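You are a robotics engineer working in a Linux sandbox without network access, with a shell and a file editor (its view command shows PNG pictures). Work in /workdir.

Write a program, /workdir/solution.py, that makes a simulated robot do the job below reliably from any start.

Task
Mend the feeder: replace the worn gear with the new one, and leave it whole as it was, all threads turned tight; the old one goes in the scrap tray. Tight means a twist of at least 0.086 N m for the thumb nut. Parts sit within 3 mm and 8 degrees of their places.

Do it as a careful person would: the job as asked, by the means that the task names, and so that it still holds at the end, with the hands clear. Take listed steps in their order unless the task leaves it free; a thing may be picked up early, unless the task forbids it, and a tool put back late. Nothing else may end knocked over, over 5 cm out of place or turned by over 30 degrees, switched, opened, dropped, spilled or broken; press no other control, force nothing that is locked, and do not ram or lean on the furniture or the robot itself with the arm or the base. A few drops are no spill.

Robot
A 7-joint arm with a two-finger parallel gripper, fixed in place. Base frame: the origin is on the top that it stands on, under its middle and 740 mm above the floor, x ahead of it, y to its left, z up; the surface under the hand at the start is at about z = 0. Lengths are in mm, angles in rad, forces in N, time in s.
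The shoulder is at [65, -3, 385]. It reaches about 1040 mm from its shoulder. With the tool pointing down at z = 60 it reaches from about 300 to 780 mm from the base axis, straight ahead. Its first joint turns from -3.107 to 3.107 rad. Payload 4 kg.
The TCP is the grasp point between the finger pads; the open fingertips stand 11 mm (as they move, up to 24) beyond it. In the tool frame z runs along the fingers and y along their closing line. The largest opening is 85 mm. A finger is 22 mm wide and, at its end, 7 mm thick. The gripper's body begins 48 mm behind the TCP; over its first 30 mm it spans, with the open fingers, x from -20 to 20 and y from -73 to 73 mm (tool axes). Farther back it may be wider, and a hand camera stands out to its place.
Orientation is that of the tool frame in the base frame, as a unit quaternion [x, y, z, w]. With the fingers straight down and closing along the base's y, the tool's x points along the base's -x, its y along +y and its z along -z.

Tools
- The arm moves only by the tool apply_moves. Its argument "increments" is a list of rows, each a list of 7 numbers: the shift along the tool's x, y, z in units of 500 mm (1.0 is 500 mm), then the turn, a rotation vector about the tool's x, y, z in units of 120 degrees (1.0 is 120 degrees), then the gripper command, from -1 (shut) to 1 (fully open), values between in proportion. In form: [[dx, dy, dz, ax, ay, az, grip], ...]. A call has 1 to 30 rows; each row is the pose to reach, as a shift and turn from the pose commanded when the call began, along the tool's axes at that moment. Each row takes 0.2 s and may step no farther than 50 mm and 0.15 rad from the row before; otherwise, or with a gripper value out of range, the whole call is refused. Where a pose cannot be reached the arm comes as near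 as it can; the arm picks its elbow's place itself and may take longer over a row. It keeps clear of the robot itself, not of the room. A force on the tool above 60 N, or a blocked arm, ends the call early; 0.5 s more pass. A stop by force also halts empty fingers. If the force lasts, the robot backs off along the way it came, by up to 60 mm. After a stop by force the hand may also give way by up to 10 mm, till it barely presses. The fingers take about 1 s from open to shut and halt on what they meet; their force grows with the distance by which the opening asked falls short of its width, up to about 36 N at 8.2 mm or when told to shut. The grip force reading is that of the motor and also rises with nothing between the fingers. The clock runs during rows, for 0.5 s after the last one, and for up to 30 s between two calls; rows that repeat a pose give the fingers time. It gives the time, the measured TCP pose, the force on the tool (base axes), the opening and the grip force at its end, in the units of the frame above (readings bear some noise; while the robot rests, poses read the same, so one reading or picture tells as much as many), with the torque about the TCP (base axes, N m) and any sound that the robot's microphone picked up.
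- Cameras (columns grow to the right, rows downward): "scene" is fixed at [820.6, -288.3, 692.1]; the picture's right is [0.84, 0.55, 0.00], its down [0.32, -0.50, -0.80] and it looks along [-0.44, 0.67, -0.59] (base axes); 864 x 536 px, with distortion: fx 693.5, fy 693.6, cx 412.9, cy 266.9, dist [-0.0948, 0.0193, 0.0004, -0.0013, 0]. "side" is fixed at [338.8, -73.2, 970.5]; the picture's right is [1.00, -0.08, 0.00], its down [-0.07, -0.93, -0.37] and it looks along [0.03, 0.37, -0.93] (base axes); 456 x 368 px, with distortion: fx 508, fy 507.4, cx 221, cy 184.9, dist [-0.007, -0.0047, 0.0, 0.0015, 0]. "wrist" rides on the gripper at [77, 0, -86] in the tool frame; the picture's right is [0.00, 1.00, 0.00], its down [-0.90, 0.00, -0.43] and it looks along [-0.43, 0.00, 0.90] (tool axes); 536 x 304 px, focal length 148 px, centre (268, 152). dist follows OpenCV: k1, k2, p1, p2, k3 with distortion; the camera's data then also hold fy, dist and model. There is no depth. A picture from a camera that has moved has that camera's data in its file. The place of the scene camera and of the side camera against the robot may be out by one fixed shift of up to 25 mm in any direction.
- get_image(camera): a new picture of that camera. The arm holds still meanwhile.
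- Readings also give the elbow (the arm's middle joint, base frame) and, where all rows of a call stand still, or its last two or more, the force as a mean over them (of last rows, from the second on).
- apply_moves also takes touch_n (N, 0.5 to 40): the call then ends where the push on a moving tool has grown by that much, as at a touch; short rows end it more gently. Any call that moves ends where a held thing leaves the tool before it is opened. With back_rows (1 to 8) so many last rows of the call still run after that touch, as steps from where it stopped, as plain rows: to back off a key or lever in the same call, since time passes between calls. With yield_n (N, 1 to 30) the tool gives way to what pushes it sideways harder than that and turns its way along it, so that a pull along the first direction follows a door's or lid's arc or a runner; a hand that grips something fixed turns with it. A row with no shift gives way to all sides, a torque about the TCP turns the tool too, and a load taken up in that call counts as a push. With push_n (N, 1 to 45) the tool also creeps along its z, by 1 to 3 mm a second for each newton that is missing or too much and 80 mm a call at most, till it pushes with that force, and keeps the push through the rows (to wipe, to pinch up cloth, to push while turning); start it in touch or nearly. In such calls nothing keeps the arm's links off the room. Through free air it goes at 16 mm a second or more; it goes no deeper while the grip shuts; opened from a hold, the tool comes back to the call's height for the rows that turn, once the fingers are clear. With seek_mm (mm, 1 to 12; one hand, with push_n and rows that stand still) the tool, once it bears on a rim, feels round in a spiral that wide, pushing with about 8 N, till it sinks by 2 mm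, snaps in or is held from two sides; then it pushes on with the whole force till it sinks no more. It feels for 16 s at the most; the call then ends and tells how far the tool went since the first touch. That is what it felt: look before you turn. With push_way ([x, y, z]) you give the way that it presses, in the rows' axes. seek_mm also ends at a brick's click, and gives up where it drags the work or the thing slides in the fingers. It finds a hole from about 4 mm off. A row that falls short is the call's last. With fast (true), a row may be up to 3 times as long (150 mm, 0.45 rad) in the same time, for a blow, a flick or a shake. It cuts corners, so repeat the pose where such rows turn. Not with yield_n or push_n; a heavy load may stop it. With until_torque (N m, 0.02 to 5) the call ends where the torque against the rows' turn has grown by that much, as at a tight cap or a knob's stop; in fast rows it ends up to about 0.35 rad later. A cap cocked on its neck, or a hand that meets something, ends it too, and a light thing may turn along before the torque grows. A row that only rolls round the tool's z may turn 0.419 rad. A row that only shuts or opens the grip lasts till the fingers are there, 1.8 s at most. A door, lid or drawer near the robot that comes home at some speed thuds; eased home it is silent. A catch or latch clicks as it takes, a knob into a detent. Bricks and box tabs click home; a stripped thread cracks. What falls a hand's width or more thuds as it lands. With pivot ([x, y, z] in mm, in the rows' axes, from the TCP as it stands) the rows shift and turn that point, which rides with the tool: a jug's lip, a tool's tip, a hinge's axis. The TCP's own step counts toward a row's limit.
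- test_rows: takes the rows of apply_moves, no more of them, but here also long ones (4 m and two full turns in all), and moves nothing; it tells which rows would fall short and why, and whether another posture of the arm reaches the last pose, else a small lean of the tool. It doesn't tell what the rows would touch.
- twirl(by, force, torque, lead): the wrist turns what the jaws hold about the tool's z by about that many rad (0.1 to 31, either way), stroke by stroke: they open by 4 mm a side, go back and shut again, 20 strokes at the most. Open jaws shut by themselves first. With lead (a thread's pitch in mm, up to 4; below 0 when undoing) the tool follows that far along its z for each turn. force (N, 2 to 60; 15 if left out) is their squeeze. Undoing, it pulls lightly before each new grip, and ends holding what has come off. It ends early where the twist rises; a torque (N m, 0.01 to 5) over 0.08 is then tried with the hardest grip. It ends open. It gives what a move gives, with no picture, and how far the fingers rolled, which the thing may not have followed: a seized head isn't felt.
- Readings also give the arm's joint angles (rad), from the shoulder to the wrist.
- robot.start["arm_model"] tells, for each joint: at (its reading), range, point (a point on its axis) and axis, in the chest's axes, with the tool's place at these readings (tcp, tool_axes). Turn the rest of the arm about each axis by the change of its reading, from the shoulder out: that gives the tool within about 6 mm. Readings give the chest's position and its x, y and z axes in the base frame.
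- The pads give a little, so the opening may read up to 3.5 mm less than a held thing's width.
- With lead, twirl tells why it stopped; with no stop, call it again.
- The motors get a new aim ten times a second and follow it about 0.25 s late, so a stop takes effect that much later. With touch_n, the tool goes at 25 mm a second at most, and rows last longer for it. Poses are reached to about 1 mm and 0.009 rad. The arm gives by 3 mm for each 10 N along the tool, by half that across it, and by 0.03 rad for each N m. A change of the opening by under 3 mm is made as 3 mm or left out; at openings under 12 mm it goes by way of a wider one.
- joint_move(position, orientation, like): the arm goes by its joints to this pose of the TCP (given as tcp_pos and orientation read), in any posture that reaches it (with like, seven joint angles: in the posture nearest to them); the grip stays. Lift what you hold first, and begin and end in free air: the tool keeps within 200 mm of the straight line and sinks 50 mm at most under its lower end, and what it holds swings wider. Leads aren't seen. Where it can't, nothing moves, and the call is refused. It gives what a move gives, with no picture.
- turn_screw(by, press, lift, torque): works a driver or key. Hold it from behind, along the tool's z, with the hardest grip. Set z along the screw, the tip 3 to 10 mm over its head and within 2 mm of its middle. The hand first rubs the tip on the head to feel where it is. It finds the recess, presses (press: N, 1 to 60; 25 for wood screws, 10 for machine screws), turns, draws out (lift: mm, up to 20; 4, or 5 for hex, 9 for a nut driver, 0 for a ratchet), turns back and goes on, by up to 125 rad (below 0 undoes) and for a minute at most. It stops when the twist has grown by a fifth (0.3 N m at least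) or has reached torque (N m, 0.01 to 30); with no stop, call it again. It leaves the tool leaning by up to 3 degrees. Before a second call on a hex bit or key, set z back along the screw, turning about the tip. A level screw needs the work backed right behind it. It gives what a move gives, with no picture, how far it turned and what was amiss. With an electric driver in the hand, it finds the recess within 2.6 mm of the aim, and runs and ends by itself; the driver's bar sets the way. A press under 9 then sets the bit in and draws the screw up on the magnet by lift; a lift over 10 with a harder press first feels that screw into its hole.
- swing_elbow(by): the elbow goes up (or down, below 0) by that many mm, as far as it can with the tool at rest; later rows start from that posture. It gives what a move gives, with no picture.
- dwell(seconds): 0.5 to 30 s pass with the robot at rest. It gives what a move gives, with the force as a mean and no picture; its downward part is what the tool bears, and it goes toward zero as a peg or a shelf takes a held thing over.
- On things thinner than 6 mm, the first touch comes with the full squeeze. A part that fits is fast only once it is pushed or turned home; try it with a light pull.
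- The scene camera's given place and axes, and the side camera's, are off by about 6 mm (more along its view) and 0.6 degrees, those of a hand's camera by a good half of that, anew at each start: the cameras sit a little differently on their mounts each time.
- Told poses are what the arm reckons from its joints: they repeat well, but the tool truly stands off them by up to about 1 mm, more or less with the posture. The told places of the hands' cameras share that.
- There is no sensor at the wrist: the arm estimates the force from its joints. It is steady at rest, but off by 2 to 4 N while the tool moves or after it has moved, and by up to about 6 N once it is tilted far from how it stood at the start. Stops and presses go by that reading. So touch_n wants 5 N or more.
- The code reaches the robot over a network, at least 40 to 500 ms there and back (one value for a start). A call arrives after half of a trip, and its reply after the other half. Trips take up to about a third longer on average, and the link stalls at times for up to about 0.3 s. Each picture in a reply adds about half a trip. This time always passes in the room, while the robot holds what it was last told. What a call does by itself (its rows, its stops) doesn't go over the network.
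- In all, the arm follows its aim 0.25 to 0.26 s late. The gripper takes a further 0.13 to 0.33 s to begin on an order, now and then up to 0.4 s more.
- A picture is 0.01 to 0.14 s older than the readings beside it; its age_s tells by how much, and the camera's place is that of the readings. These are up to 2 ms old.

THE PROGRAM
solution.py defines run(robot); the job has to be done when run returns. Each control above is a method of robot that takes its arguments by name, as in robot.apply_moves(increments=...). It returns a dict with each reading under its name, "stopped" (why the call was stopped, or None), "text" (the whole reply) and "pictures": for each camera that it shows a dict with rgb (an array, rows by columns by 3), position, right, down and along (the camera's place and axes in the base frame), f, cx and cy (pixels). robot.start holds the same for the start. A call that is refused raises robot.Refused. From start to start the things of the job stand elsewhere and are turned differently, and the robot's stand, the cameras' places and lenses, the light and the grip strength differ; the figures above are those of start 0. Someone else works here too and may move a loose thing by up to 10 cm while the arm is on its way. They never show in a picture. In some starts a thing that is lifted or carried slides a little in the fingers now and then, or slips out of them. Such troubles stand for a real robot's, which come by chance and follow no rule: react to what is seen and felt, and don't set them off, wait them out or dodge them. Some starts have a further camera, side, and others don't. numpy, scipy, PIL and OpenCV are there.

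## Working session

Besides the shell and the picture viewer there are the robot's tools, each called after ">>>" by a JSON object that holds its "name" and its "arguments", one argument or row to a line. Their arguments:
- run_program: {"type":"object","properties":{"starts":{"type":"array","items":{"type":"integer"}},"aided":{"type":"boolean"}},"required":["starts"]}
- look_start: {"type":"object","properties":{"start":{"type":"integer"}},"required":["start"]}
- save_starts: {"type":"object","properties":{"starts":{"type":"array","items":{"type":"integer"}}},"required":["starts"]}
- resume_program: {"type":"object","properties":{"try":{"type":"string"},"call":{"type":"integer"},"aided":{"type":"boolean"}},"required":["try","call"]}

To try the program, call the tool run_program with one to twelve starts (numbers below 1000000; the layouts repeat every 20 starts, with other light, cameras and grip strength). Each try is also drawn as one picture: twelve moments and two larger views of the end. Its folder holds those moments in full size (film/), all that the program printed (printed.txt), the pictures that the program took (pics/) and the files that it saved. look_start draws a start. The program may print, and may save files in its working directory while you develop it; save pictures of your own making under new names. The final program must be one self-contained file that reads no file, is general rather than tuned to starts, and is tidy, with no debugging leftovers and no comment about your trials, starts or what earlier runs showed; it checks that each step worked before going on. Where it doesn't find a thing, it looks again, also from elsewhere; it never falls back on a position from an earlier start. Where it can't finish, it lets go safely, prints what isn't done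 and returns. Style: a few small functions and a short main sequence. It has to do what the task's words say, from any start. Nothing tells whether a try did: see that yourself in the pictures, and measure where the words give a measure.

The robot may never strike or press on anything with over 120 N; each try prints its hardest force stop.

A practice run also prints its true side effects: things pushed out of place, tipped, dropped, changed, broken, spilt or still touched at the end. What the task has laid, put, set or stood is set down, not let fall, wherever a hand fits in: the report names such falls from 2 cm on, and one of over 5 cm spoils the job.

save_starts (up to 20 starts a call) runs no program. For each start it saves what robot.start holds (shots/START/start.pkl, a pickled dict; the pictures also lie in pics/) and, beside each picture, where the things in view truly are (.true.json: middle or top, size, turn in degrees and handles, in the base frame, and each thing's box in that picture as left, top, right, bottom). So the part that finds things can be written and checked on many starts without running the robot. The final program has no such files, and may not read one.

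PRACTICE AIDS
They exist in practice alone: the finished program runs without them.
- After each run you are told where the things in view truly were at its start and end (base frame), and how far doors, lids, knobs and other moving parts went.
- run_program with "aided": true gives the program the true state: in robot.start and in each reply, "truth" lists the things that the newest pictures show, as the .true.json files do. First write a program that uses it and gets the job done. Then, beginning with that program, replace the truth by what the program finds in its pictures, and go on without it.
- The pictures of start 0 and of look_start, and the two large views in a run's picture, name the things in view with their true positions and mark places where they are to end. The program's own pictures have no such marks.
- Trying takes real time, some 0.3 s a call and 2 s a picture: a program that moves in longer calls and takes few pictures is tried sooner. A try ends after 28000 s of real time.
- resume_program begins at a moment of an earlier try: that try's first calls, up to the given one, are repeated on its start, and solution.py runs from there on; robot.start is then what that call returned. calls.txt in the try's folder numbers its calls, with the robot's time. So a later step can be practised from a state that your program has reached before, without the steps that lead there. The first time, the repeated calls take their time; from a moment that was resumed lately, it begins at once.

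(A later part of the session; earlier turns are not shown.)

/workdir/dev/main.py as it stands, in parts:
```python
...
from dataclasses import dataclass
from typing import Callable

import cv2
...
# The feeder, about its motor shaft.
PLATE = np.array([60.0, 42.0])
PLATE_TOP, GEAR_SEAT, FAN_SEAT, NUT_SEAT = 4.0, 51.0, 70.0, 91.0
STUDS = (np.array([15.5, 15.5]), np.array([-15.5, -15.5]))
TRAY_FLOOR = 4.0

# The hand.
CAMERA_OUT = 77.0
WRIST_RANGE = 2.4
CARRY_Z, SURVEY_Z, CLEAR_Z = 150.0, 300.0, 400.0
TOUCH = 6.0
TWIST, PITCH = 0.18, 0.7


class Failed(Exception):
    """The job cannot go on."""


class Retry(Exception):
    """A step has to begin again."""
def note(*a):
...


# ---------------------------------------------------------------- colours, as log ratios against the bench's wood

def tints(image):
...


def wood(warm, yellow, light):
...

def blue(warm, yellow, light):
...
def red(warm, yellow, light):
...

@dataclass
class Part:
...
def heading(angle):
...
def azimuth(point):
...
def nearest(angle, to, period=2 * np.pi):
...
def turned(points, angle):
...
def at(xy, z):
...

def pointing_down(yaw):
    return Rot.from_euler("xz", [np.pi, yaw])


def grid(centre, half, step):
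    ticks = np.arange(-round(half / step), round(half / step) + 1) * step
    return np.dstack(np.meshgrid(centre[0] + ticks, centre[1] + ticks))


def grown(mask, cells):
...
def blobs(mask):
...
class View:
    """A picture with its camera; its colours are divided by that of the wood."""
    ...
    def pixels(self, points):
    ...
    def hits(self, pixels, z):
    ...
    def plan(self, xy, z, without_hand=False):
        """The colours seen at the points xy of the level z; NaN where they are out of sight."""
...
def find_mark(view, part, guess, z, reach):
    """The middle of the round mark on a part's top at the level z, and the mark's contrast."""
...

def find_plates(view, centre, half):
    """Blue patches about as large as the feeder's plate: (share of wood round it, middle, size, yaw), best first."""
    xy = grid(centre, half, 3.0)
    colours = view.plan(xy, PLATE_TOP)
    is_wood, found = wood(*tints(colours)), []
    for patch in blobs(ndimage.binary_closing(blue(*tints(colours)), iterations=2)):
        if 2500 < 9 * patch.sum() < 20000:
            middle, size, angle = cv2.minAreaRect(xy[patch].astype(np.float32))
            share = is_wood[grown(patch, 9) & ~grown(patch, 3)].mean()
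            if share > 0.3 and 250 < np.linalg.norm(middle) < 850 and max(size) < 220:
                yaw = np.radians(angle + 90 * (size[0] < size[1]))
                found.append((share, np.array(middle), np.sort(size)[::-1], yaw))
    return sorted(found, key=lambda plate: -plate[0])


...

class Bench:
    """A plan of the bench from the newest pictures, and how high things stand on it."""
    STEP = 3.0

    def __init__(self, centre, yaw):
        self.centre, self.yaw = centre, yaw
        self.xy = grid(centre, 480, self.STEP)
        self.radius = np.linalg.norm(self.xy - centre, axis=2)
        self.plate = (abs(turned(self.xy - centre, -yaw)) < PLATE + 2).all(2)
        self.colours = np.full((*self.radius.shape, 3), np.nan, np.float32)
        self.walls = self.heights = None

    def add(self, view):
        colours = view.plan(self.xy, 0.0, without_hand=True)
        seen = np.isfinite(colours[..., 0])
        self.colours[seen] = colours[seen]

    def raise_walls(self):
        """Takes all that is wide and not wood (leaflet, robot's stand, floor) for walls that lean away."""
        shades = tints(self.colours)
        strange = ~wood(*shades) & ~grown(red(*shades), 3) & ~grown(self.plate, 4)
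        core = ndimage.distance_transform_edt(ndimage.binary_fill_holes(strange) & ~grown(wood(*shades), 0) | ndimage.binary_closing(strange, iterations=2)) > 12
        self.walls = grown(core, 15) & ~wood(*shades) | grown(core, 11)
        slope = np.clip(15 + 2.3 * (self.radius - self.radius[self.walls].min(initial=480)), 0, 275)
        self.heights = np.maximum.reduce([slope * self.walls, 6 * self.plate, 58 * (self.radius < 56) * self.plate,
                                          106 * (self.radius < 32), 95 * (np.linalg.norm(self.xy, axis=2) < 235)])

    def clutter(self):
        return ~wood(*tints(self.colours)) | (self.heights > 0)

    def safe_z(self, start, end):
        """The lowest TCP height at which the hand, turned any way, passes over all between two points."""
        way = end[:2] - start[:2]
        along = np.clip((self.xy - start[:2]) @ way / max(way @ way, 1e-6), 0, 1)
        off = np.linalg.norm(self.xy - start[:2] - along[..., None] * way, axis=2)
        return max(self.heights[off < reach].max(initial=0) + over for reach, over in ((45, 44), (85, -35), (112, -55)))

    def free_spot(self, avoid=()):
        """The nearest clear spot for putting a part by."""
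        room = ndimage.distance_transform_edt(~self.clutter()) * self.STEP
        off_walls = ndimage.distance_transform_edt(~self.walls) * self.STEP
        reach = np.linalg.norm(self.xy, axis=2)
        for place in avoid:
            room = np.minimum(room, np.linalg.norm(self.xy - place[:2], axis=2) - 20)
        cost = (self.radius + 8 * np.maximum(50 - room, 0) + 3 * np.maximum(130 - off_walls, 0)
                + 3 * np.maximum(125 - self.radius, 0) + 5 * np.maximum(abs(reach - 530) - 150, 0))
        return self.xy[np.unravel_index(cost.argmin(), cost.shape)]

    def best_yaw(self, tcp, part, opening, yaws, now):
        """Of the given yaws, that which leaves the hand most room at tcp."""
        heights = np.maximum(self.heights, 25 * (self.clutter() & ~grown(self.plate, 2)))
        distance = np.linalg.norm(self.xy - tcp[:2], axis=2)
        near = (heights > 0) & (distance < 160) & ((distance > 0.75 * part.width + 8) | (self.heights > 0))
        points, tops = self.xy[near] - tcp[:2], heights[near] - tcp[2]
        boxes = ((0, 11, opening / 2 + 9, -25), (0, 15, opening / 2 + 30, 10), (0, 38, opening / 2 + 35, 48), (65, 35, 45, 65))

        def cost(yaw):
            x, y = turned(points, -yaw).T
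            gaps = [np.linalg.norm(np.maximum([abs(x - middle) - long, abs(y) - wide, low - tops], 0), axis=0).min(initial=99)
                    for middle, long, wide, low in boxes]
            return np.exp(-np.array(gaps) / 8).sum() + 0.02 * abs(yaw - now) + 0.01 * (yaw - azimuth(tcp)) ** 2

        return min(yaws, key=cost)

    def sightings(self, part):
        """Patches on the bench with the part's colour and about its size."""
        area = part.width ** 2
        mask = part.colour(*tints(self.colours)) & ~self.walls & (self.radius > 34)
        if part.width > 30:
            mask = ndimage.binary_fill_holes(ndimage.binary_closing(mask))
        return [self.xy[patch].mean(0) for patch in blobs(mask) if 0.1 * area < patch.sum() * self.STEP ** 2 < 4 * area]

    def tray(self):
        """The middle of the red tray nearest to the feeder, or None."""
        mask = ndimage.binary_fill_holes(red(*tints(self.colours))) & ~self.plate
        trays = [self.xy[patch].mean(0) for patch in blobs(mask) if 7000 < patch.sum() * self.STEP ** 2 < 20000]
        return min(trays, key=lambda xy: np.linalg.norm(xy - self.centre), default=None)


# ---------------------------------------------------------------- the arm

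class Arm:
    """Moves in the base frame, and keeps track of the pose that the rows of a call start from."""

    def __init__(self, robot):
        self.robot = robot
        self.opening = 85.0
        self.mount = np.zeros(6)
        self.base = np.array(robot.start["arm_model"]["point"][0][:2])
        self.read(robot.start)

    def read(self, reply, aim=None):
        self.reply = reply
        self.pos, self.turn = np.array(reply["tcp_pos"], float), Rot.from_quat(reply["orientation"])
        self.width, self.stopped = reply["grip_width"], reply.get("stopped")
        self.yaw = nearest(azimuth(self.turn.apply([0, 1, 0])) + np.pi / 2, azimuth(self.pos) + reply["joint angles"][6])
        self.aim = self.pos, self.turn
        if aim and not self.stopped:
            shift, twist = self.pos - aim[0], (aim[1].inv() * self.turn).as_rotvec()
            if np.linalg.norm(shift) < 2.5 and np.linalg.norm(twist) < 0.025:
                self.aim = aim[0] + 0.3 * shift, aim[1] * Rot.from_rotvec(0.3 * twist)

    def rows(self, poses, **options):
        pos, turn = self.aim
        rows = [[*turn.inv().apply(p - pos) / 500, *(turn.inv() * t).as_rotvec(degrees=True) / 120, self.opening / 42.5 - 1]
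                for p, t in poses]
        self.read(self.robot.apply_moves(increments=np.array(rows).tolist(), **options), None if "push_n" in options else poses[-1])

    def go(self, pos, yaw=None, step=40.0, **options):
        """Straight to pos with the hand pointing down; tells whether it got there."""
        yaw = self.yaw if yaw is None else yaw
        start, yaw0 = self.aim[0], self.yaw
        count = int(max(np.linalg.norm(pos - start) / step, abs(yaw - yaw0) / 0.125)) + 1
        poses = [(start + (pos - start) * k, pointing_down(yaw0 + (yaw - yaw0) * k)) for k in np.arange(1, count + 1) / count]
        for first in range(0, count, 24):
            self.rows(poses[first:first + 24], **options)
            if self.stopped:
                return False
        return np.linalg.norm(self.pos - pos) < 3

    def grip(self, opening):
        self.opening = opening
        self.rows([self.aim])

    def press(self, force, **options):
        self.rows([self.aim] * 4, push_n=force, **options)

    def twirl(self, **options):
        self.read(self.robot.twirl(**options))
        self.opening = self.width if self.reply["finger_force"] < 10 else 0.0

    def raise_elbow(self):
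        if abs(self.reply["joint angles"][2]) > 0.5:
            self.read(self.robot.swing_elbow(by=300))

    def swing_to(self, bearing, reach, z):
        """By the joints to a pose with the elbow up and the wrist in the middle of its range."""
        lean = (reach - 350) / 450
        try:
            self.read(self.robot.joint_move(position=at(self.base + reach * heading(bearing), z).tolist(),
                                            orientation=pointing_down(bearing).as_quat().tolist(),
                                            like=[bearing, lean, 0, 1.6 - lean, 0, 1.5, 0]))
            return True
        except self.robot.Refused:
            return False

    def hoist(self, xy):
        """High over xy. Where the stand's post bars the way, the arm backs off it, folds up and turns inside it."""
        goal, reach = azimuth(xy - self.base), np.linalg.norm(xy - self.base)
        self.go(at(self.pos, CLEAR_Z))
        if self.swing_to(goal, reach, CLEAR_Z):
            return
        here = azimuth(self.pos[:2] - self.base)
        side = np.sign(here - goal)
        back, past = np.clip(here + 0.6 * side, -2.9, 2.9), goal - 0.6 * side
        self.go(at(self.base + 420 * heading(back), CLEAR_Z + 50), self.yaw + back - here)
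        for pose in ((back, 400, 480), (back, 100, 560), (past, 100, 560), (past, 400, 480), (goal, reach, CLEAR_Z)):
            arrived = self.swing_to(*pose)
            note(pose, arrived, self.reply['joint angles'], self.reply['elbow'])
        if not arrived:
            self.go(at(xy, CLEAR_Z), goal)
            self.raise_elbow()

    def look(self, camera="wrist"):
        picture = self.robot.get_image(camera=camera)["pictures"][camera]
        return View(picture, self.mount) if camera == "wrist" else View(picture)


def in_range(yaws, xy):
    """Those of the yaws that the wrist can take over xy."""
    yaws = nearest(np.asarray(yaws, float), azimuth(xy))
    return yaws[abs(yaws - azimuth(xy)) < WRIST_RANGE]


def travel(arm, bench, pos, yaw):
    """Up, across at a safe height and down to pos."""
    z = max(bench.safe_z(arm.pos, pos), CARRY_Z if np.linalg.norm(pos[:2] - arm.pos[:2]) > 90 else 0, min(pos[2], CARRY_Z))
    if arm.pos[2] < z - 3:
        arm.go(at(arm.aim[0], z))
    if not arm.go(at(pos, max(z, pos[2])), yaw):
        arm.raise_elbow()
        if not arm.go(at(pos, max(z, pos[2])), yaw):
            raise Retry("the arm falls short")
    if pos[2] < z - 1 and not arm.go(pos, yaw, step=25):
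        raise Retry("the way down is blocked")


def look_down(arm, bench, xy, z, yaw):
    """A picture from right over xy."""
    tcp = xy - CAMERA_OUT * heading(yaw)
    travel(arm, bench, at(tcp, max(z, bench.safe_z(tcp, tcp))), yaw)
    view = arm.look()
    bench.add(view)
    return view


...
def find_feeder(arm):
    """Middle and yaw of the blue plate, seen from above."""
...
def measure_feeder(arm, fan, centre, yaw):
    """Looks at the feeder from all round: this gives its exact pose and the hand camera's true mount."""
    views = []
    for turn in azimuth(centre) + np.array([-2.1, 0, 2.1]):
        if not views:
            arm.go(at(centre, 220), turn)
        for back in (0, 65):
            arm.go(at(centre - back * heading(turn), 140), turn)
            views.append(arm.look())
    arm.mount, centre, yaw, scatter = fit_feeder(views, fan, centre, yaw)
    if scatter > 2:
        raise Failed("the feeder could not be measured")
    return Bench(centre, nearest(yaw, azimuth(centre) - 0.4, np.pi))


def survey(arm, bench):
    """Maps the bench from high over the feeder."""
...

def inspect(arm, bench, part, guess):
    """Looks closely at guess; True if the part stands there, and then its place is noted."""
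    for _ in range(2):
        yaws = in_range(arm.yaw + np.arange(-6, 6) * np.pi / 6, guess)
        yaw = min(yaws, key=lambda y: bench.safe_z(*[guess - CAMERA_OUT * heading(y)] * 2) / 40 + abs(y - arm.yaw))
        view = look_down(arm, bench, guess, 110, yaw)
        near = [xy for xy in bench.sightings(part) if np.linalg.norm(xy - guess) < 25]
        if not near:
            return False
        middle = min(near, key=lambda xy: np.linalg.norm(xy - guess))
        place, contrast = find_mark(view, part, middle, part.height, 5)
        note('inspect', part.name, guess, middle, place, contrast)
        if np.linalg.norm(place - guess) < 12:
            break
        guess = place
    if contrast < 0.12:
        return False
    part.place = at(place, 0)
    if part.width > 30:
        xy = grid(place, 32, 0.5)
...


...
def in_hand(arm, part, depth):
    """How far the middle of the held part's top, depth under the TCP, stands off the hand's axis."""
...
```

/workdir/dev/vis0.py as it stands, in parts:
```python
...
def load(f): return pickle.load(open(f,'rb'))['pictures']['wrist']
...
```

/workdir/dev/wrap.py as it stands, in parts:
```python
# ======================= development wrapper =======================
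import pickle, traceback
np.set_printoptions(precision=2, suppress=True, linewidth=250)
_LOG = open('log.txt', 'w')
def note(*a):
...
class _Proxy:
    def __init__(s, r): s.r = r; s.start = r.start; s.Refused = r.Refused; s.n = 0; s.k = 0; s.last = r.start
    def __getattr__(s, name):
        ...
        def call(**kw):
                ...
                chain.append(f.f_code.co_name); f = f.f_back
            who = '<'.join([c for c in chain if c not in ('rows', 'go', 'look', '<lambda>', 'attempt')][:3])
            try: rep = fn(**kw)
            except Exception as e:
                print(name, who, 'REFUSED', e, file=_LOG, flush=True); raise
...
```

View /tmp/a.png

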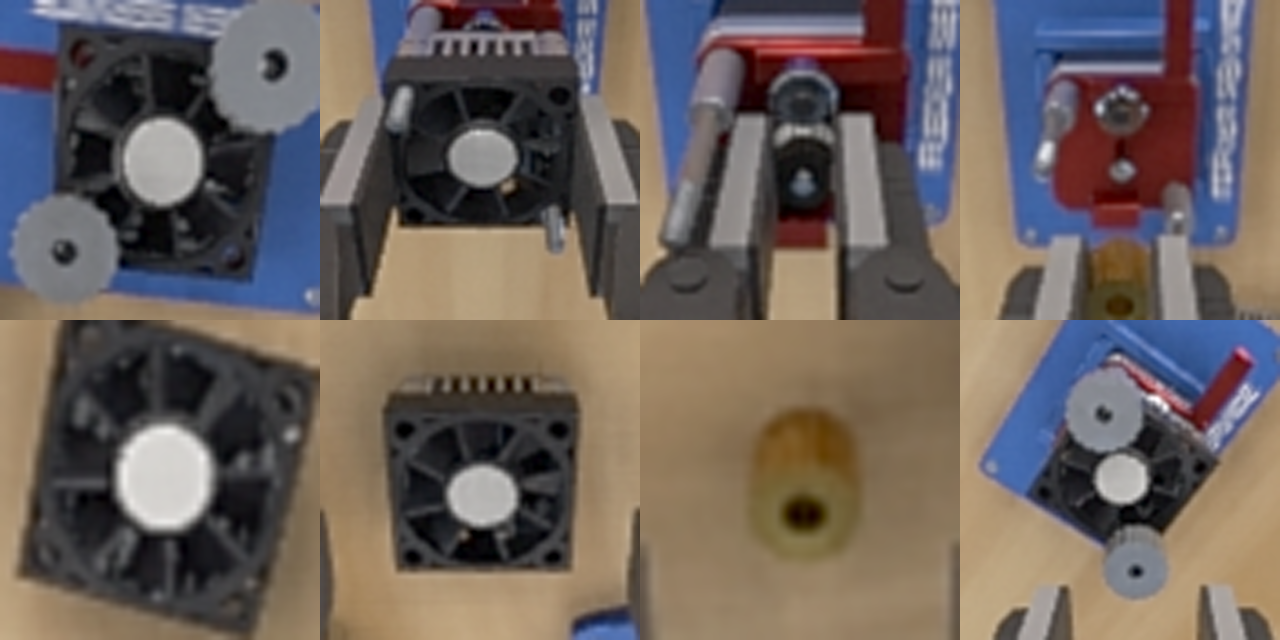

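```bash
cd /workdir && cp dev/main.py dev/main_v1.py && python3 - <<'EOF'
s=open('dev/main.py').read()
def sub(a,b,cnt=1):
    global s
    assert s.count(a)>=1,a
    s=s.replace(a,b,cnt)
def between(a,b,new):
    global s
    i=s.index(a); j=s.index(b,i) if b else len(s)
    s=s[:i]+new+s[j:]
sub('from typing import Callable\n','')
sub('PLATE = np.array([60.0, 42.0])','PLATE = np.array([60.5, 42.3])')
between('# The hand.','class Failed','''# The hand.
CAMERA_OUT = 77.0
WRIST_RANGE = 2.4
CARRY_Z, SURVEY_Z, CLEAR_Z = 150.0, 300.0, 400.0
TOUCH = 6.0
TWIST, PITCH, THREAD = 0.18, 0.7, 4.7
PINCH, LEANS = (-4.0, 0.0, 21.5), np.radians([-12, 58])
UPRIGHT, LYING, UPSIDE_DOWN = 0.0, np.pi / 2, np.pi


''')
between('@dataclass','# ------','''@dataclass(eq=False)
class Part:
    name: str
    width: float
    height: float
    hold: float                 # height of the TCP over its foot when it is gripped upright
    opening: float              # of the fingers at its seat
    way_in: float               # how far it slides down its shaft or studs
    mark: tuple                 # round mark on its top: radius, radius of the face round it, +1 light or -1 dark
    solids: tuple               # from the foot up: radius, lower end, upper end, colour
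    square: bool = False
    threaded: bool = False
    seated: bool = True
    seat: np.ndarray = None
    place: np.ndarray = None    # the point under its middle on what it rests on
    tilt: float = UPRIGHT
    yaw: float = 0.0            # the way of an edge or, when it lies, from its foot to its top
    in_hand: tuple = None       # as it was gripped: its yaw, the depth of its top and its offset, against the hand
    tries: int = 0

    def middle_height(self, tilt):
        return (self.width if tilt == LYING else self.height) / 2

    def grip_height(self):
        return self.hold if self.tilt == UPRIGHT else max(25.5, self.middle_height(self.tilt) + 18)


def feeder_parts():
    """The new gear, the worn gear, the fan and the two thumb nuts."""
    return (Part("new gear", 11.7, 15, 31.3, 17.5, 12.5, (2.5, 5.2, -1), ((5.5, 0, 15, brass),), seated=False),
            Part("worn gear", 11.5, 15, 31.8, 17.5, 12.5, (2.5, 5.2, 1), ((5.5, 0, 15, black),)),
            Part("fan", 40, 21, 31.4, 58, 30.5, (7.3, 11, 1), ((20, 0, 11, grey), (20, 11, 21, black)), square=True),
            *(Part(f"{which} nut", 17, 14, 29.5, 29, 4.8, (2.2, 6.5, -1), ((4.5, 0, 4.5, grey), (8.5, 4.5, 14, grey)),
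                   threaded=True) for which in ("first", "second")))


''')
between('def pointing_down','def grid','''def pointing_down(yaw, lean=0.0):
    """The hand's orientation; with a lean above 0 its fingertips swing out to the camera's side."""
    return Rot.from_euler("yxz", [lean, np.pi, yaw])


''')
sub('''def find_plates(''','''def covers(view, part, foot):
    """Whether the part's colour fills the ring round its mark when it stands at foot."""
    xy = grid(foot, part.width / 2, 0.5)
    radii = np.linalg.norm(xy - foot[:2], axis=2)
    ring = (radii > part.mark[0] + 0.8) & (radii < part.width / 2 - 0.8)
    share = part.solids[-1][3](*tints(view.plan(xy, foot[2] + part.height)))[ring].mean()
    note('covers', part.name, share)
    return share > 0.4


def silhouette_match(view, shades, bodies, foot, half, step):
    """How well the bodies' silhouettes cover their colours, for each shift of them in the plan; and their area."""
    free = np.ones(grid(foot, half, step).shape[:2], np.float32)
    strange, match = ~(wood(*shades) | blue(*shades) | red(*shades)), 0
    for corners, colour in sorted(bodies, key=lambda body: np.linalg.norm(body[0].mean(0) - view.position)):
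        outline = (view.hits(view.pixels(corners), foot[2]) - foot[:2] + half) / step
        stencil = free * cv2.fillConvexPoly(np.zeros_like(free), cv2.convexHull(np.int32(16 * outline)), 1, shift=4)
        match += cv2.matchTemplate(np.float32(0.3 * colour(*shades) + 0.7 * strange - 0.5), stencil, cv2.TM_CCORR)
        free -= stencil
    return match, (1 - free).sum()


def fit_pose(views, part, foot, tilts):
    """The pose near foot whose silhouettes suit the views best: quality up to 0.5, place, tilt and yaw."""
    step, half, reach = 0.5, round(part.width) + 12, 8
    sides = 4 if part.square else 16
    rim = heading((np.arange(sides) + 0.5) * 2 * np.pi / sides).T / np.cos(np.pi / sides)
    solids = [([at(radius * corner, z - part.height / 2) for corner in rim for z in ends], colour)
              for radius, *ends, colour in part.solids]
    shades = [tints(view.plan(grid(foot, half + reach, step), foot[2])) for view in views]
    fits = []
    for tilt in tilts:
        for yaw in np.radians(range(0, 360, 10) if tilt == LYING else range(0, 90, 3) if part.square else [0]):
            turn, middle = Rot.from_euler("yz", [tilt, yaw]), foot + [0, 0, part.middle_height(tilt)]
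            bodies = [(middle + turn.apply(corners), colour) for corners, colour in solids]
            match, area = map(sum, zip(*(silhouette_match(*seen, bodies, foot, half, step) for seen in zip(views, shades))))
            place = at(grid(foot, reach, step).reshape(-1, 2)[match.argmax()], foot[2])
            fits.append((match.max(), match.max() / area, place, tilt, yaw))
    note('pose', part.name, [round(float(max(f[0] for f in fits if f[3] == t)) / 4 / len(views)) for t in tilts], *max(fits, key=lambda fit: fit[0])[1:])
    return max(fits, key=lambda fit: fit[0])[1:]


def find_plates(''')
between('class Bench:','# ---------------------------------------------------------------- the arm','''class Bench:
    """A plan of the bench from the newest pictures, how high things stand on it, and the parts of the job."""
    STEP = 3.0

    def __init__(self, centre, yaw, parts):
        self.centre, self.yaw, self.parts = centre, yaw, parts
        self.xy = grid(centre, 480, self.STEP)
        self.radius, self.reach = self.distance(centre), self.distance(np.zeros(2))
        self.plate = (abs(turned(self.xy - centre, -yaw)) < PLATE + 2).all(2)
        self.colours = np.full((*self.radius.shape, 3), np.nan, np.float32)
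        self.walls = self.heights = None

    def distance(self, point):
        return np.linalg.norm(self.xy - point[:2], axis=2)

    def others(self, part):
        return [other.place for other in self.parts if other is not part and other.place is not None]

    def add(self, view):
        colours = view.plan(self.xy, 0.0, without_hand=True)
        seen = np.isfinite(colours[..., 0])
        self.colours[seen] = colours[seen]

    def raise_walls(self):
        """Takes all that is wide and not wood (leaflet, robot's stand, floor) for walls that lean away."""
        shades = tints(self.colours)
        bare = wood(*shades)
        strange = ~bare & ~grown(red(*shades), 3) & ~grown(self.plate, 4)
        solid = ndimage.binary_fill_holes(strange) & ~bare | ndimage.binary_closing(strange, iterations=2)
        core = ndimage.distance_transform_edt(solid) > 12
        self.walls = grown(core, 15) & ~bare | grown(core, 11)
        slope = np.clip(15 + 2.3 * (self.radius - self.radius[self.walls].min(initial=480)), 0, 275)
        self.heights = np.maximum.reduce([slope * self.walls, 6 * self.plate, 58 * (self.radius < 56) * self.plate,
                                          106 * (self.radius < 32), 95 * (self.reach < 235)])

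    def clutter(self):
        return ~wood(*tints(self.colours)) | (self.heights > 0)

    def trays(self):
        return ndimage.binary_fill_holes(red(*tints(self.colours))) & ~self.plate

    def foot(self, xy):
        """The point at xy on the bench, the plate or the tray's floor."""
        cell = self.distance(xy).argmin()
        return at(xy, PLATE_TOP if self.plate.flat[cell] else TRAY_FLOOR * self.trays().flat[cell])

    def safe_z(self, start, end):
        """The lowest TCP height at which the hand, turned any way, passes over all between two points."""
        way = end[:2] - start[:2]
        along = np.clip((self.xy - start[:2]) @ way / max(way @ way, 1e-6), 0, 1)
        off = np.linalg.norm(self.xy - start[:2] - along[..., None] * way, axis=2)
        return max(self.heights[off < reach].max(initial=0) + over for reach, over in ((45, 44), (85, -35), (112, -55)))

    def free_spot(self, part, roomy):
        """The nearest clear spot for the part; a roomy one also takes the hand laid back towards the robot."""
        taken = np.any([self.clutter()] + [self.distance(place) < 22 for place in self.others(part)], axis=0)
        room, off_walls = (ndimage.distance_transform_edt(~mask) * self.STEP for mask in (taken, self.walls))
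        cost = (self.radius + 8 * np.maximum(50 - room, 0) + 3 * np.maximum(130 - off_walls, 0)
                + 3 * np.maximum(125 - self.radius, 0) + 5 * np.maximum(abs(self.reach - 530) - 150, 0)
                + 600 * np.maximum(abs(azimuth(self.xy.T).T) - 1.4, 0))
        if roomy:
            cost += 5 * np.maximum(580 - self.reach, 0) + 8 * np.maximum(165 - self.radius, 0)
            for back, wide in ((0, 75), (70, 85), (130, 65), (190, 40)):
                cells = (self.xy * (1 - back / np.maximum(self.reach, 1))[..., None] - self.xy[0, 0]) / self.STEP
                cost += 15 * np.maximum(wide - ndimage.map_coordinates(room, [cells[..., 1], cells[..., 0]], order=1), 0)
        note('spot', roomy, self.xy[np.unravel_index(cost.argmin(), cost.shape)], cost.min())
        return at(self.xy[np.unravel_index(cost.argmin(), cost.shape)], 0)

    def best_yaw(self, tcp, part, opening, yaws, now):
        """Of the given yaws, that which leaves the hand most room at tcp."""
        heights = np.maximum(self.heights, 25 * (self.clutter() & ~grown(self.plate, 2)))
        distance = self.distance(tcp)
        near = (heights > 0) & (distance < 160) & ((distance > 0.75 * part.width + 8) | (self.heights > 6))
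        points, tops = self.xy[near] - tcp[:2], heights[near] - tcp[2]
        boxes = ((0, 11, opening / 2 + 9, -25), (0, 15, opening / 2 + 30, 10), (0, 38, opening / 2 + 35, 48),
                 (25, 80, 45, 68))

        def cost(yaw):
            x, y = turned(points, -yaw).T
            gaps = [np.linalg.norm(np.maximum([abs(x - middle) - long, abs(y) - wide, low - tops], 0), axis=0)
                    .min(initial=99) for middle, long, wide, low in boxes]
            return np.exp(-np.array(gaps) / 8).sum() + 0.02 * abs(yaw - now) + 0.01 * (yaw - azimuth(tcp)) ** 2

        return min(yaws, key=cost)

    def sightings(self, part, largest):
        """Patches with the part's colours and about its size, where no other part is known to be."""
        shades, area = tints(self.colours), max(part.width, part.height) ** 2 / self.STEP ** 2
        mask = np.any([solid[3](*shades) for solid in part.solids], axis=0) & ~self.walls & (self.radius > 34)
        if part.square:
            mask = ndimage.binary_fill_holes(ndimage.binary_closing(mask))
        middles = [self.xy[patch].mean(0) for patch in blobs(mask) if 0.06 * area < patch.sum() < largest * area]
        return [xy for xy in middles if all(np.linalg.norm(xy - place[:2]) > 10 for place in self.others(part))]

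    def tray(self):
        """The middle of the red tray nearest to the feeder, or None."""
        trays = [self.xy[patch].mean(0) for patch in blobs(self.trays()) if 7000 < patch.sum() * self.STEP ** 2 < 20000]
        return min(trays, key=lambda xy: np.linalg.norm(xy - self.centre), default=None)


''')
between('class Arm:','    def raise_elbow','''class Arm:
    """Moves in the base frame; keeps track of the pose that a call's rows start from and of the part in the hand."""

    def __init__(self, robot):
        self.robot = robot
        self.opening, self.load = 85.0, None
        self.mount = np.zeros(6)
        self.base = np.array(robot.start["arm_model"]["point"][0][:2])
        self.read(robot.start)
        camera, upright = robot.start["pictures"]["wrist"], pointing_down(0) * self.turn.inv()
        self.camera_on_hand = {axis: upright.apply(camera[axis]) for axis in ("right", "down", "along")}
        self.camera_on_hand["position"] = upright.apply(camera["position"] - self.pos)

    def read(self, reply, aim=None):
        self.reply = reply
        self.pos, self.turn = np.array(reply["tcp_pos"], float), Rot.from_quat(reply["orientation"])
        self.width, self.stopped = reply["grip_width"], reply.get("stopped")
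        self.yaw = nearest(azimuth(self.turn.apply([0, 1, 0])) + np.pi / 2, azimuth(self.pos) + reply["joint angles"][6])
        self.lean = np.arcsin(self.turn.apply([0, 0, 1])[:2] @ heading(self.yaw))
        self.aim = self.pos, self.turn
        if aim and not self.stopped:
            shift, twist = self.pos - aim[0], (aim[1].inv() * self.turn).as_rotvec()
            if np.linalg.norm(shift) < 2.5 and np.linalg.norm(twist) < 0.025:
                self.aim = aim[0] + 0.3 * shift, aim[1] * Rot.from_rotvec(0.3 * twist)

    def check_load(self):
        if self.load and self.reply["finger_force"] < 15:
            self.read(self.robot.dwell(seconds=1.0))
        if self.load and abs(self.width - self.load.width) > 4:
            lost, self.load = self.load, None
            lost.place = at(self.pos, 0)
            raise Retry(f"the {lost.name} is not in the fingers")

    def rows(self, poses, **options):
        pos, turn = self.aim
        rows = [[*turn.inv().apply(p - pos) / 500, *(turn.inv() * t).as_rotvec(degrees=True) / 120, self.opening / 42.5 - 1]
                for p, t in poses]
        reply = self.robot.apply_moves(increments=np.array(rows).tolist(), **options)
        self.read(reply, None if "push_n" in options else poses[-1])
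        self.check_load()

    def go(self, pos, yaw=None, lean=0.0, step=40.0, **options):
        """Straight to pos; tells whether the hand got there."""
        start = np.r_[self.aim[0], self.yaw, self.lean]
        way = np.r_[pos, self.yaw if yaw is None else yaw, lean] - start
        count = int(max(np.linalg.norm(way[:3]) / (min(step, 25) if self.load else step), np.linalg.norm(way[3:]) / 0.12)) + 1
        poses = [(pose[:3], pointing_down(*pose[3:])) for pose in start + np.outer(np.arange(1, count + 1) / count, way)]
        for first in range(0, count, 24):
            self.rows(poses[first:first + 24], **options)
            if self.stopped:
                return False
        return np.linalg.norm(self.pos - pos) < 3

    def rise(self, by, step=8.0):
        return self.go(self.aim[0] + [0, 0, by], lean=self.lean, step=step)

    def take(self, part):
        self.opening, self.load = 0.0, part
        self.rows([self.aim])

    def let_go(self, opening, rise):
        self.opening, self.load = min(opening, 85.0), None
        self.rows([self.aim])
        self.rise(rise)

    def press(self, force, **options):
        self.rows([self.aim] * 4, push_n=force, **options)

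    def twirl(self, **options):
        """Tells how far the fingers rolled."""
        self.load = None
        self.read(self.robot.twirl(**options))
        self.opening = self.width if self.reply["finger_force"] < 10 else 0.0
        return abs(self.reply["fingers rolled"])

    def unwind(self):
        """Brings wrist and elbow back to the middle of their ranges."""
        self.go(self.aim[0], azimuth(self.pos))
        self.raise_elbow()

''')
sub('''            self.read(self.robot.swing_elbow(by=300))
''','''            self.read(self.robot.swing_elbow(by=300))
            self.check_load()
''')
between('    def look(self','def in_range','''    def look(self, from_hand=False):
        """A view of the hand camera; from_hand puts the TCP at the origin, with a yaw of 0."""
        picture = self.robot.get_image(camera="wrist")["pictures"]["wrist"]
        return View({**picture, **self.camera_on_hand} if from_hand else picture, self.mount)


''')
between('def travel(','def look_down','''def travel(arm, bench, pos, yaw):
    """Up, across at a safe height and down to pos."""
    z = max(bench.safe_z(arm.pos, pos), LOW_Z if np.linalg.norm(pos[:2] - arm.pos[:2]) > 15 else 0, min(pos[2], CARRY_Z))
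    if arm.pos[2] < z - 3:
        arm.go(at(arm.aim[0], z))
    if not arm.go(at(pos, max(z, pos[2])), yaw):
        arm.raise_elbow()
        if not arm.go(at(pos, max(z, pos[2])), yaw):
            raise Retry("the arm falls short")
    if pos[2] < z - 1 and not arm.go(pos, yaw, step=25):
        raise Retry("the way down is blocked")


''')
sub('CARRY_Z, SURVEY_Z, CLEAR_Z = 150.0, 300.0, 400.0','LOW_Z, CARRY_Z, SURVEY_Z, CLEAR_Z = 80.0, 150.0, 300.0, 400.0')
sub('''    return Bench(centre, nearest(yaw, azimuth(centre) - 0.4, np.pi))''','''    return centre, nearest(yaw, azimuth(centre) - 0.4, np.pi)''')
between('def inspect(',None,'''def map_bench(arm, parts):
    """Finds and measures the feeder, gives the parts their seats and maps the bench."""
    bench = Bench(*measure_feeder(arm, parts[2], *find_feeder(arm)), parts)
    seats = [(np.zeros(2), z) for z in (GEAR_SEAT, GEAR_SEAT, FAN_SEAT)] + [(stud, NUT_SEAT) for stud in STUDS]
    for part, (xy, z) in zip(parts, seats):
        part.seat = at(bench.centre + turned(xy, bench.yaw), z)
    survey(arm, bench)
    return bench


def look_closely(arm, bench, xy, z):
    """A picture from right over xy, with the hand on the side where it can come lowest."""
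    yaws = in_range(arm.yaw + np.arange(-6, 6) * np.pi / 6, xy)
    yaw = min(yaws, key=lambda y: bench.safe_z(*[xy - CAMERA_OUT * heading(y)] * 2) / 40 + abs(y - arm.yaw))
    return look_down(arm, bench, xy, z, yaw)


def side_views(arm, bench, part, foot):
    """Two slanting pictures of a part, from opposite sides."""
    views = []
    for side in sorted(azimuth(foot) + np.array([-1.3, 1.3]), key=lambda side: abs(side - arm.yaw)):
        z = max(bench.safe_z(foot, foot), foot[2] + max(part.width, part.height) + 38)
        travel(arm, bench, at(foot[:2] - 12 * heading(side), z), side)
        views.append(arm.look())
    return views


def inspect(arm, bench, part, guess, fallen):
    """Looks closely at guess; True if the part is there, and then its pose is noted."""
    for _ in range(2):
        view = look_closely(arm, bench, guess, 110)
        near = [xy for xy in bench.sightings(part, 1.7) if np.linalg.norm(xy - guess) < 25]
        if not near:
            return False
        last, guess = guess, min(near, key=lambda xy: np.linalg.norm(xy - guess))
        if np.linalg.norm(guess - last) < 12:
            break
    foot = bench.foot(guess)
    views = [view, *side_views(arm, bench, part, foot)] if fallen else [view]
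    quality, place, tilt, yaw = fit_pose(views, part, foot, (UPRIGHT, LYING, UPSIDE_DOWN) if fallen else (UPRIGHT,))
    if tilt == UPRIGHT:
        place[:2], contrast = find_mark(view, part, place[:2], place[2] + part.height, 4)
        note('inspect', part.name, place, contrast)
        quality, yaw = quality * (contrast > 0.12), nearest(yaw, part.yaw, np.pi / 2)
    if quality > 0.1:
        part.place, part.tilt, part.yaw = place, tilt, yaw
    return quality > 0.1


def looks_round(arm, bench):
    """Yields after each of a series of looks at the bench, from more and more sides."""
    yield
    survey(arm, bench)
    yield
    for post in bench.centre + 170 * heading(np.arange(6) * np.pi / 3).T:
        if 330 < np.linalg.norm(post) < 740:
            look_down(arm, bench, post, 230, azimuth(post))
            yield


def locate(arm, bench, part, fallen=False):
    """Finds a loose part: first where it was last, then all over the bench."""
    last, tried = (part.seat if part.place is None else part.place)[:2], []
    if part.place is not None and inspect(arm, bench, part, last, fallen):
        return
    for _ in looks_round(arm, bench):
        guesses = [xy for xy in bench.sightings(part, 4) if 260 < np.linalg.norm(xy) < 830
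                   and all(np.linalg.norm(xy - old) > 12 for old in tried)]
        for guess in sorted(guesses, key=lambda xy: np.linalg.norm(xy - last))[:3]:
            if inspect(arm, bench, part, guess, fallen):
                return
            tried.append(guess)
    raise (Failed if fallen else Retry)(f"the {part.name} was not found")


def locate_tray(arm, bench):
    """The middle of the tray's floor, as seen just now from right over it."""
    for _ in looks_round(arm, bench):
        for _ in range(3):
            guess = bench.tray()
            if guess is None:
                break
            look_closely(arm, bench, guess, CARRY_Z)
            tray = bench.tray()
            if tray is not None and np.linalg.norm(tray - guess) < 12:
                return at(tray, TRAY_FLOOR)
    raise Failed("the scrap tray was not found")


def on_seat(arm, bench, part):
    return covers(look_closely(arm, bench, bench.centre, CARRY_Z), part, part.seat)


# ---------------------------------------------------------------- handling

def offset_in_hand(arm, part, depth):
    """How far the middle of the held part's top, depth under the TCP, stands out from the hand's axis."""
    place, contrast = find_mark(arm.look(from_hand=True), part, np.zeros(2), -depth, 6)
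    note('in_hand', part.name, place, contrast)
    return place[0]


def grasp(arm, part, foot, yaw):
    """Lowers the open fingers round the part that rests at foot, and shuts them."""
    goal = foot + [0, 0, part.grip_height()]
    arm.go(goal, yaw, step=4, touch_n=TOUCH + 2)
    if arm.pos[2] > goal[2] + 3:
        raise Retry(f"the fingers met something beside the {part.name}")
    arm.take(part)
    depth = arm.pos[2] - foot[2] - part.height
    part.in_hand = nearest(0, part.yaw - yaw, np.pi / 2), depth, offset_in_hand(arm, part, depth)


def pick_up(arm, bench, part):
    """Takes a loose part whose pose has just been seen."""
    arm.opening = part.width + 16
    tcp = part.place + [0, 0, part.grip_height()]
    period = np.pi if part.tilt == LYING else np.pi / 2 if part.square else np.pi / 12
    yaws = in_range(part.yaw + np.arange(0, 6.2, period), tcp)
    yaw = bench.best_yaw(tcp, part, arm.opening, yaws, arm.yaw)
    travel(arm, bench, tcp + [0, 0, 28], yaw)
    if part.tilt == UPRIGHT:
        place, contrast = find_mark(arm.look(), part, part.place[:2], part.place[2] + part.height, 7)
        note('close', part.name, place, contrast)
        if contrast < 0.12:
            raise Retry(f"the {part.name} has moved")
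        part.place[:2] = place
    grasp(arm, part, part.place, yaw)
    arm.rise(30, step=10)


def set_down(arm, bench, part, foot):
    """Lowers the held part till it touches, and lets it go."""
    opening, tcp = part.width + 14, foot + [0, 0, part.grip_height()]
    yaw = bench.best_yaw(tcp, part, opening, in_range(arm.yaw + np.arange(24) * np.pi / 12, foot), arm.yaw)
    travel(arm, bench, tcp + [0, 0, 14], yaw)
    arm.go(tcp - [0, 0, 9], yaw, step=2, touch_n=TOUCH)
    part.place, part.yaw = at(arm.pos, foot[2]), yaw + part.in_hand[0]
    arm.let_go(opening, 35)


def put_by(arm, bench, part, roomy=False):
    """Sets the held part down on a spot that is seen to be clear."""
    for _ in range(3):
        spot = bench.free_spot(part, roomy)
        travel(arm, bench, at(spot, max(LOW_Z, bench.safe_z(spot, spot))), arm.yaw)
        bench.add(arm.look())
        if not bench.clutter()[bench.distance(spot) < 38].any():
            break
    set_down(arm, bench, part, spot)


def tumble(arm, bench, part):
    """Turns a part a quarter over: takes it with the hand leaning forward and puts it down with the hand laid back."""
    def move(height, yaw, lean, **options):
        arm.go(part.place + [0, 0, height] - pointing_down(yaw, lean).apply(PINCH), yaw, lean, **options)

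    outward = azimuth(part.place)
    yaw = nearest(part.yaw, outward, 2 * np.pi if part.tilt == LYING else np.pi / 2)
    arm.opening = part.width + 16
    travel(arm, bench, at(part.place, LOW_Z), yaw)
    move(part.width + 12, yaw, LEANS[0])
    move(part.middle_height(part.tilt) + 0.5, yaw, LEANS[0], step=3, touch_n=TOUCH)
    arm.take(part)
    move(part.width + 12, yaw, LEANS[0], step=8)
    move(part.width + 12, outward, 0)
    move(part.width + 12, outward, LEANS[1])
    move(2, outward, LEANS[1], step=2, touch_n=TOUCH)
    arm.let_go(part.width + 16, 55)
    arm.go(at(part.place, LOW_Z + 20), outward)
    arm.raise_elbow()


def settle(arm, bench, part):
    """After a mishap: empties the hand and leaves the part on its seat, or standing upright and free on the bench."""
    if arm.load:
        arm.go(at(arm.pos, max(LOW_Z, bench.safe_z(arm.pos, arm.pos))), step=8)
        put_by(arm, bench, part)
    else:
        arm.let_go(max(arm.width + 6, arm.opening) if arm.width > 3 else 20, max(5, bench.safe_z(arm.pos, arm.pos) - arm.pos[2]))
        arm.go(at(arm.pos, max(arm.pos[2], LOW_Z)))
        arm.unwind()
    by_feeder = part.place is None or np.linalg.norm(part.place[:2] - bench.centre) < 70
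    part.seated = by_feeder and on_seat(arm, bench, part)
    if part.seated:
        part.tilt = UPRIGHT
        return
    locate(arm, bench, part, fallen=True)
    if part.tilt != UPRIGHT or bench.safe_z(part.place, part.place) > LOW_Z:
        pick_up(arm, bench, part)
        put_by(arm, bench, part, roomy=True)
        for _ in range(4):
            locate(arm, bench, part, fallen=True)
            if part.tilt == UPRIGHT:
                return
            tumble(arm, bench, part)
        raise Retry(f"the {part.name} does not stand upright")


# ---------------------------------------------------------------- on and off the feeder

def unscrew(arm, nut):
    if not arm.go(nut.seat + [0, 0, nut.hold - 0.5], step=4, touch_n=TOUCH + 2):
        raise Retry(f"the fingers met something beside the {nut.name}")
    for _ in range(6):
        arm.twirl(by=-31, lead=-PITCH)
        if arm.opening == 0:
            nut.in_hand = 0.0, None, None
            return arm.take(nut)
    raise Retry(f"the {nut.name} does not come off")


def take_off(arm, bench, part):
    """Lifts a part off its seat."""
    arm.opening = part.opening
    part.yaw = azimuth(part.seat) if part.threaded else bench.yaw
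    travel(arm, bench, at(part.seat, CARRY_Z - 15), part.yaw)
    if part.threaded:
        unscrew(arm, part)
    else:
        grasp(arm, part, part.seat, part.yaw)
    if not arm.go(at(arm.pos if part.threaded else part.seat, CARRY_Z), step=6):
        arm.let_go(part.opening, 5)
        raise Retry(f"the {part.name} is stuck")
    part.seated = False
    if part.threaded:
        arm.unwind()


def fit_on(arm, bench, part):
    """Lowers the held part over its shaft or studs, feeling for the way in, and presses it home."""
    turn, depth, gripped = part.in_hand
    yaw = azimuth(part.seat) if part.threaded else nearest(bench.yaw - turn * part.square, azimuth(part.seat), np.pi)
    home = part.seat[2] + part.hold + THREAD * part.threaded
    travel(arm, bench, at(part.seat, max(CARRY_Z - 10, home + part.way_in + 8)), yaw)
    offset = offset_in_hand(arm, part, depth)
    if abs(offset - gripped) > 1 and part.tries < 3:
        raise Retry(f"the {part.name} has slid in the fingers")
    goal = part.seat[:2] - offset * heading(yaw)
    arm.go(at(goal, home + part.way_in + 5), yaw, step=6, touch_n=TOUCH + 2)
    arm.go(at(goal, home - 3), yaw, step=2, touch_n=TOUCH)
    note('fit', part.name, arm.pos[2] - home)
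    force, slack = (5, 2.4) if part.threaded else (12, 3.5)
    arm.press(force, **({"seek_mm": 3} if arm.pos[2] > home + slack else {}))
    note('fit2', part.name, arm.pos[2] - home)
    if arm.pos[2] > home + slack:
        raise Retry(f"the {part.name} does not go home")
    part.place = part.seat.copy()


def tighten(arm, nut):
    """Screws the nut down till it takes the twist; that has to come at the end of its thread."""
    rolled = 0
    for _ in range(5):
        rolled += arm.twirl(by=31, lead=PITCH, torque=TWIST)
        if arm.stopped:
            break
    note('tight', rolled, arm.stopped)
    if "rose to the torque" not in (arm.stopped or "") or rolled * PITCH / (2 * np.pi) < 0.7 * THREAD:
        raise Retry(f"the {nut.name} is not tight on its seat")


# ---------------------------------------------------------------- the steps of the job

def remove(arm, bench, part):
    if part.seated:
        take_off(arm, bench, part)
        put_by(arm, bench, part)


def scrap(arm, bench, part):
    if part.seated:
        take_off(arm, bench, part)
    else:
        pick_up(arm, bench, part)
    set_down(arm, bench, part, locate_tray(arm, bench))
    look_closely(arm, bench, part.place[:2], 110)
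    if not any(np.linalg.norm(xy - part.place[:2]) < 25 for xy in bench.sightings(part, 1.7)):
        raise Retry(f"the {part.name} is not seen in the tray")


def mount(arm, bench, part):
    remove(arm, bench, part)
    locate(arm, bench, part)
    pick_up(arm, bench, part)
    fit_on(arm, bench, part)
    if part.threaded:
        tighten(arm, part)
    arm.let_go(part.opening, CARRY_Z - arm.pos[2])
    if part.threaded:
        arm.unwind()
    part.seated = on_seat(arm, bench, part)
    if not part.seated:
        raise Retry(f"the {part.name} is not seen on its seat")


def attempt(arm, bench, step, part):
    """Does a step, and begins it anew after a mishap."""
    for part.tries in range(7):
        try:
            if part.tries:
                settle(arm, bench, part)
            return step(arm, bench, part)
        except (Retry, arm.robot.Refused) as trouble:
            print(f"Again: {trouble}.")
            note('AGAIN', trouble)
    raise Failed(f"too many mishaps with the {part.name}")


def stand_clear(arm, bench):
    """Puts down what the hand still holds, and takes the hand up."""
    try:
        if arm.load:
            put_by(arm, bench, arm.load)
        arm.let_go(max(arm.opening, arm.width + 6), 5)
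        arm.go(at(arm.pos, max(arm.pos[2], 220)))
    except (Retry, arm.robot.Refused) as trouble:
        print(f"The hand is not clear: {trouble}.")


def run(robot):
    arm, bench = Arm(robot), None
    parts = gear, worn, fan, first, second = feeder_parts()
    steps = [(remove, first), (remove, second), (remove, fan), (scrap, worn),
             (mount, gear), (mount, fan), (mount, first), (mount, second)]
    try:
        bench = map_bench(arm, parts)
        while steps:
            attempt(arm, bench, *steps[0])
            del steps[0]
        print("The feeder is mended.")
    except (Failed, robot.Refused) as trouble:
        print(f"Stopped: {trouble}. Not done: " + ", ".join(f"{step.__name__} the {part.name}" for step, part in steps))
    stand_clear(arm, bench)
''')
open('dev/main.py','w').write(s)
EOF
python3 -c "
import sys; sys.path.insert(0,'dev'); from main import *
print(pointing_down(0.3,0.5).apply([0,0,1]), heading(.3)*np.sin(.5))
"
grep -h "fingers rolled" runs/014_start1/log.txt | cut -c150-420 | head -8
python3 - <<'EOF'
import re,glob
v=[]
for f in glob.glob('/workdir/runs/014_*/log.txt'):
    for l in open(f):
        m=re.search(r' w([\d.]+)/(\d+)',l)
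        if m and re.search('put_by|fit_on|scrap',l) and 'let_go' not in l: v.append((int(m[2]),float(m[1])))
print(sorted(v)[:12], len(v))
EOF
```

```text
[ 0.45801271  0.14167993 -0.87758256] [0.45801271 0.14167993]
fingers rolled': -16.232, 'strokes': 6} 
 {'fingers rolled': -12.566, 'strokes': 5} 
.7} {'fingers rolled': -9.425, 'strokes': 4} STOP it has come off its thread and is still held
 {'fingers rolled': -13.282, 'strokes': 6} 
{'fingers rolled': -12.566, 'strokes': 5} 
} {'fingers rolled': -12.566, 'strokes': 5} STOP it has come off its thread and is still held
orque': 0.18} {'fingers rolled': 16.057, 'strokes': 6} 
'torque': 0.18} {'fingers rolled': 15.708, 'strokes': 6} 
[(0, 16.4), (27, 0.0), (27, 0.0), (27, 0.0), (29, 11.5), (29, 11.5), (29, 11.5), (29, 12.0), (29, 17.2), (29, 17.2), (29, 17.2), (29, 17.9)] 352
```

```bash
cd /workdir && python3 - <<'EOF'
s=open('dev/main.py').read()
s=s.replace("nearest(yaw, azimuth(centre) - 0.4, np.pi)","nearest(yaw, azimuth(centre), np.pi)")
s=s.replace("nearest(bench.yaw - turn * part.square, azimuth(part.seat), np.pi)","nearest(bench.yaw - turn * part.square, azimuth(bench.centre), np.pi)")
open('dev/main.py','w').write(s)
w=open('dev/wrap.py').read()
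w=w.replace("""            try: rep = fn(**kw)
""","""            drop = False
            if name == 'apply_moves' and s.drops < DROP_N and kw['increments'][0][6] == -1 and s.last['grip_width'] < 45 and s.last['grip_width'] > 8 and s.last['finger_force'] > 20 and len(kw) == 1 and len(kw['increments']) > 1 and 'settle' not in chain and s.rng.random() < DROP_P:
                rows = kw['increments']; k = s.rng.integers(len(rows)); drop = True; s.drops += 1
                for r in rows[k:]: r[6] = (s.last['grip_width'] + 7) / 42.5 - 1
                print('      # DROP row', k, 'of', len(rows), who, file=_LOG, flush=True)
            try:
                rep = fn(**kw)
                if drop:
                    fn(increments=[[0] * 6 + [kw['increments'][-1][6]]] * 3); rep = fn(increments=[[0] * 6 + [-1]]); s.n += 2
""").replace("s.last = r.start","s.last = r.start; s.drops = 0; s.rng = np.random.default_rng()")
w=w.replace("import pickle, traceback\n","import pickle, traceback\nDROP_N, DROP_P = 0, 0.0\n")
w=w.replace("('rows', 'go', 'look', '<lambda>', 'attempt')","('rows', 'go', 'look', '<lambda>', 'attempt', 'rise', 'move')")
open('dev/wrap.py','w').write(w)
EOF
cat > dev/build.sh <<'EOF'
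#!/bin/bash
# build.sh [N P] : dev solution with optional artificial drops
cd /workdir; cat dev/main.py $EXTRA dev/wrap.py | sed "s/^DROP_N, DROP_P = .*/DROP_N, DROP_P = ${1:-0}, ${2:-0.0}/" > solution.py; python3 -m pyflakes dev/main.py 2>/dev/null; python3 -c "import ast;ast.parse(open('solution.py').read())"
EOF
chmod +x dev/build.sh; dev/build.sh
cat > dev/t8.py <<'EOF'
import sys, pickle, glob, cv2, numpy as np, time
sys.path.insert(0,'dev'); from main import *
import main
np.set_printoptions(precision=1, suppress=True)
tiles=[]
for d in sorted(glob.glob('runs/014_*'))+['runs/018_start2']:
    fs=sorted(glob.glob(d+'/v0*.pkl')); D=[pickle.load(open(f,'rb')) for f in fs]
    if len(D)<11: continue
    mount=np.load(d+'/mount.npy')
    fanT=[t for x in D[:9] for t in x['truth'] or [] if t['name']=='cooling fan'][0]
    parts=feeder_parts(); b=Bench(np.array(fanT['centre'][:2]),np.radians(fanT['yaw']),parts)
    for x in D:
        if x['who'].startswith('survey'): b.add(View(x['pic'],mount))
    b.raise_walls()
    t=time.time(); s1=b.free_spot(parts[0],False); s2=b.free_spot(parts[0],True); t=time.time()-t
    im=np.clip(np.nan_to_num(b.colours)*[170,140,95],0,255).astype(np.uint8)[...,::-1].copy()
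    P=lambda p: tuple(((p[:2]-b.xy[0,0])/3).astype(int).tolist())
    cv2.circle(im,P(s1),5,(0,255,0),1); cv2.circle(im,P(s2),5,(0,0,255),2); cv2.line(im,P(s2),P(s2*(1-190/np.linalg.norm(s2))),(0,0,255),1)
    tiles.append(im[::-1]); out=[]
    for x in D:
        if 'inspect' in x['who']:
            v=View(x['pic'],mount)
            T=min([t for t in x['truth'] if 'centre' in t],key=lambda t:np.linalg.norm(v.position[:2]-t['centre'][:2]))
            p={'new gear':parts[0],'cooling fan':parts[2],'thumb nut':parts[3]}[T['name']]
            b.add(v); g=min(b.sightings(p,1.7),key=lambda xy:np.linalg.norm(xy-T['centre'][:2]))
            q,pl,ti,yaw=fit_pose([v],p,b.foot(g),(UPRIGHT,))
            out.append(f"{p.name[:3]} {q:.2f} {np.linalg.norm(pl[:2]-T['centre'][:2]):.1f} {pl[2]:.0f}"+(f" {(np.degrees(yaw)-T['yaw']+45)%90-45:.0f}" if p.square else ''))
    print(d[-7:],round(t,2),' | '.join(out))
while len(tiles)%4: tiles.append(tiles[0]*0)
cv2.imwrite('/tmp/a.png',np.vstack([np.hstack(tiles[r:r+4]) for r in range(0,len(tiles),4)]))
EOF
python3 dev/t8.py
```

```text
_start1 0.03 new 0.30 0.2 0 | fan 0.35 0.8 0 0 | fir 0.49 0.7 0 | fir 0.48 0.8 0
start10 0.04 
start11 0.03 new -0.18 1.5 0 | fan 0.31 1.3 0 -3 | fir 0.48 0.5 0 | fir 0.49 0.8 0
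start14 0.03 new 0.13 0.7 0 | fan 0.36 0.4 0 -4 | fir 0.48 0.2 0 | fir 0.48 0.7 0
_start2 0.04 
_start3 0.04 new 0.29 0.9 0 | fan 0.38 0.8 0 0 | fir 0.48 0.4 0 | fir 0.48 0.2 0
_start4 0.03 new 0.23 0.7 0 | fan 0.34 0.8 0 -3 | fir 0.49 1.1 0 | fir 0.49 0.4 0
_start5 0.04 new 0.20 0.3 0 | fan 0.38 0.7 0 0 | fir 0.48 0.3 0 | fir 0.49 0.7 0
_start6 0.03 
_start7 0.03 new 0.14 1.1 0 | fan 0.38 1.6 0 0 | fir 0.48 0.5 0 | fir 0.48 0.7 0
_start8 0.03 new 0.06 0.5 0
_start9 0.03 new 0.12 0.8 0 | fan 0.33 1.0 0 -3 | fir 0.47 1.2 0 | fir 0.48 1.1 0
_start2 0.03 new 0.23 0.5 0 | fan 0.35 1.8 0 3 | fir 0.48 1.2 0 | fir 0.49 1.1 0
```

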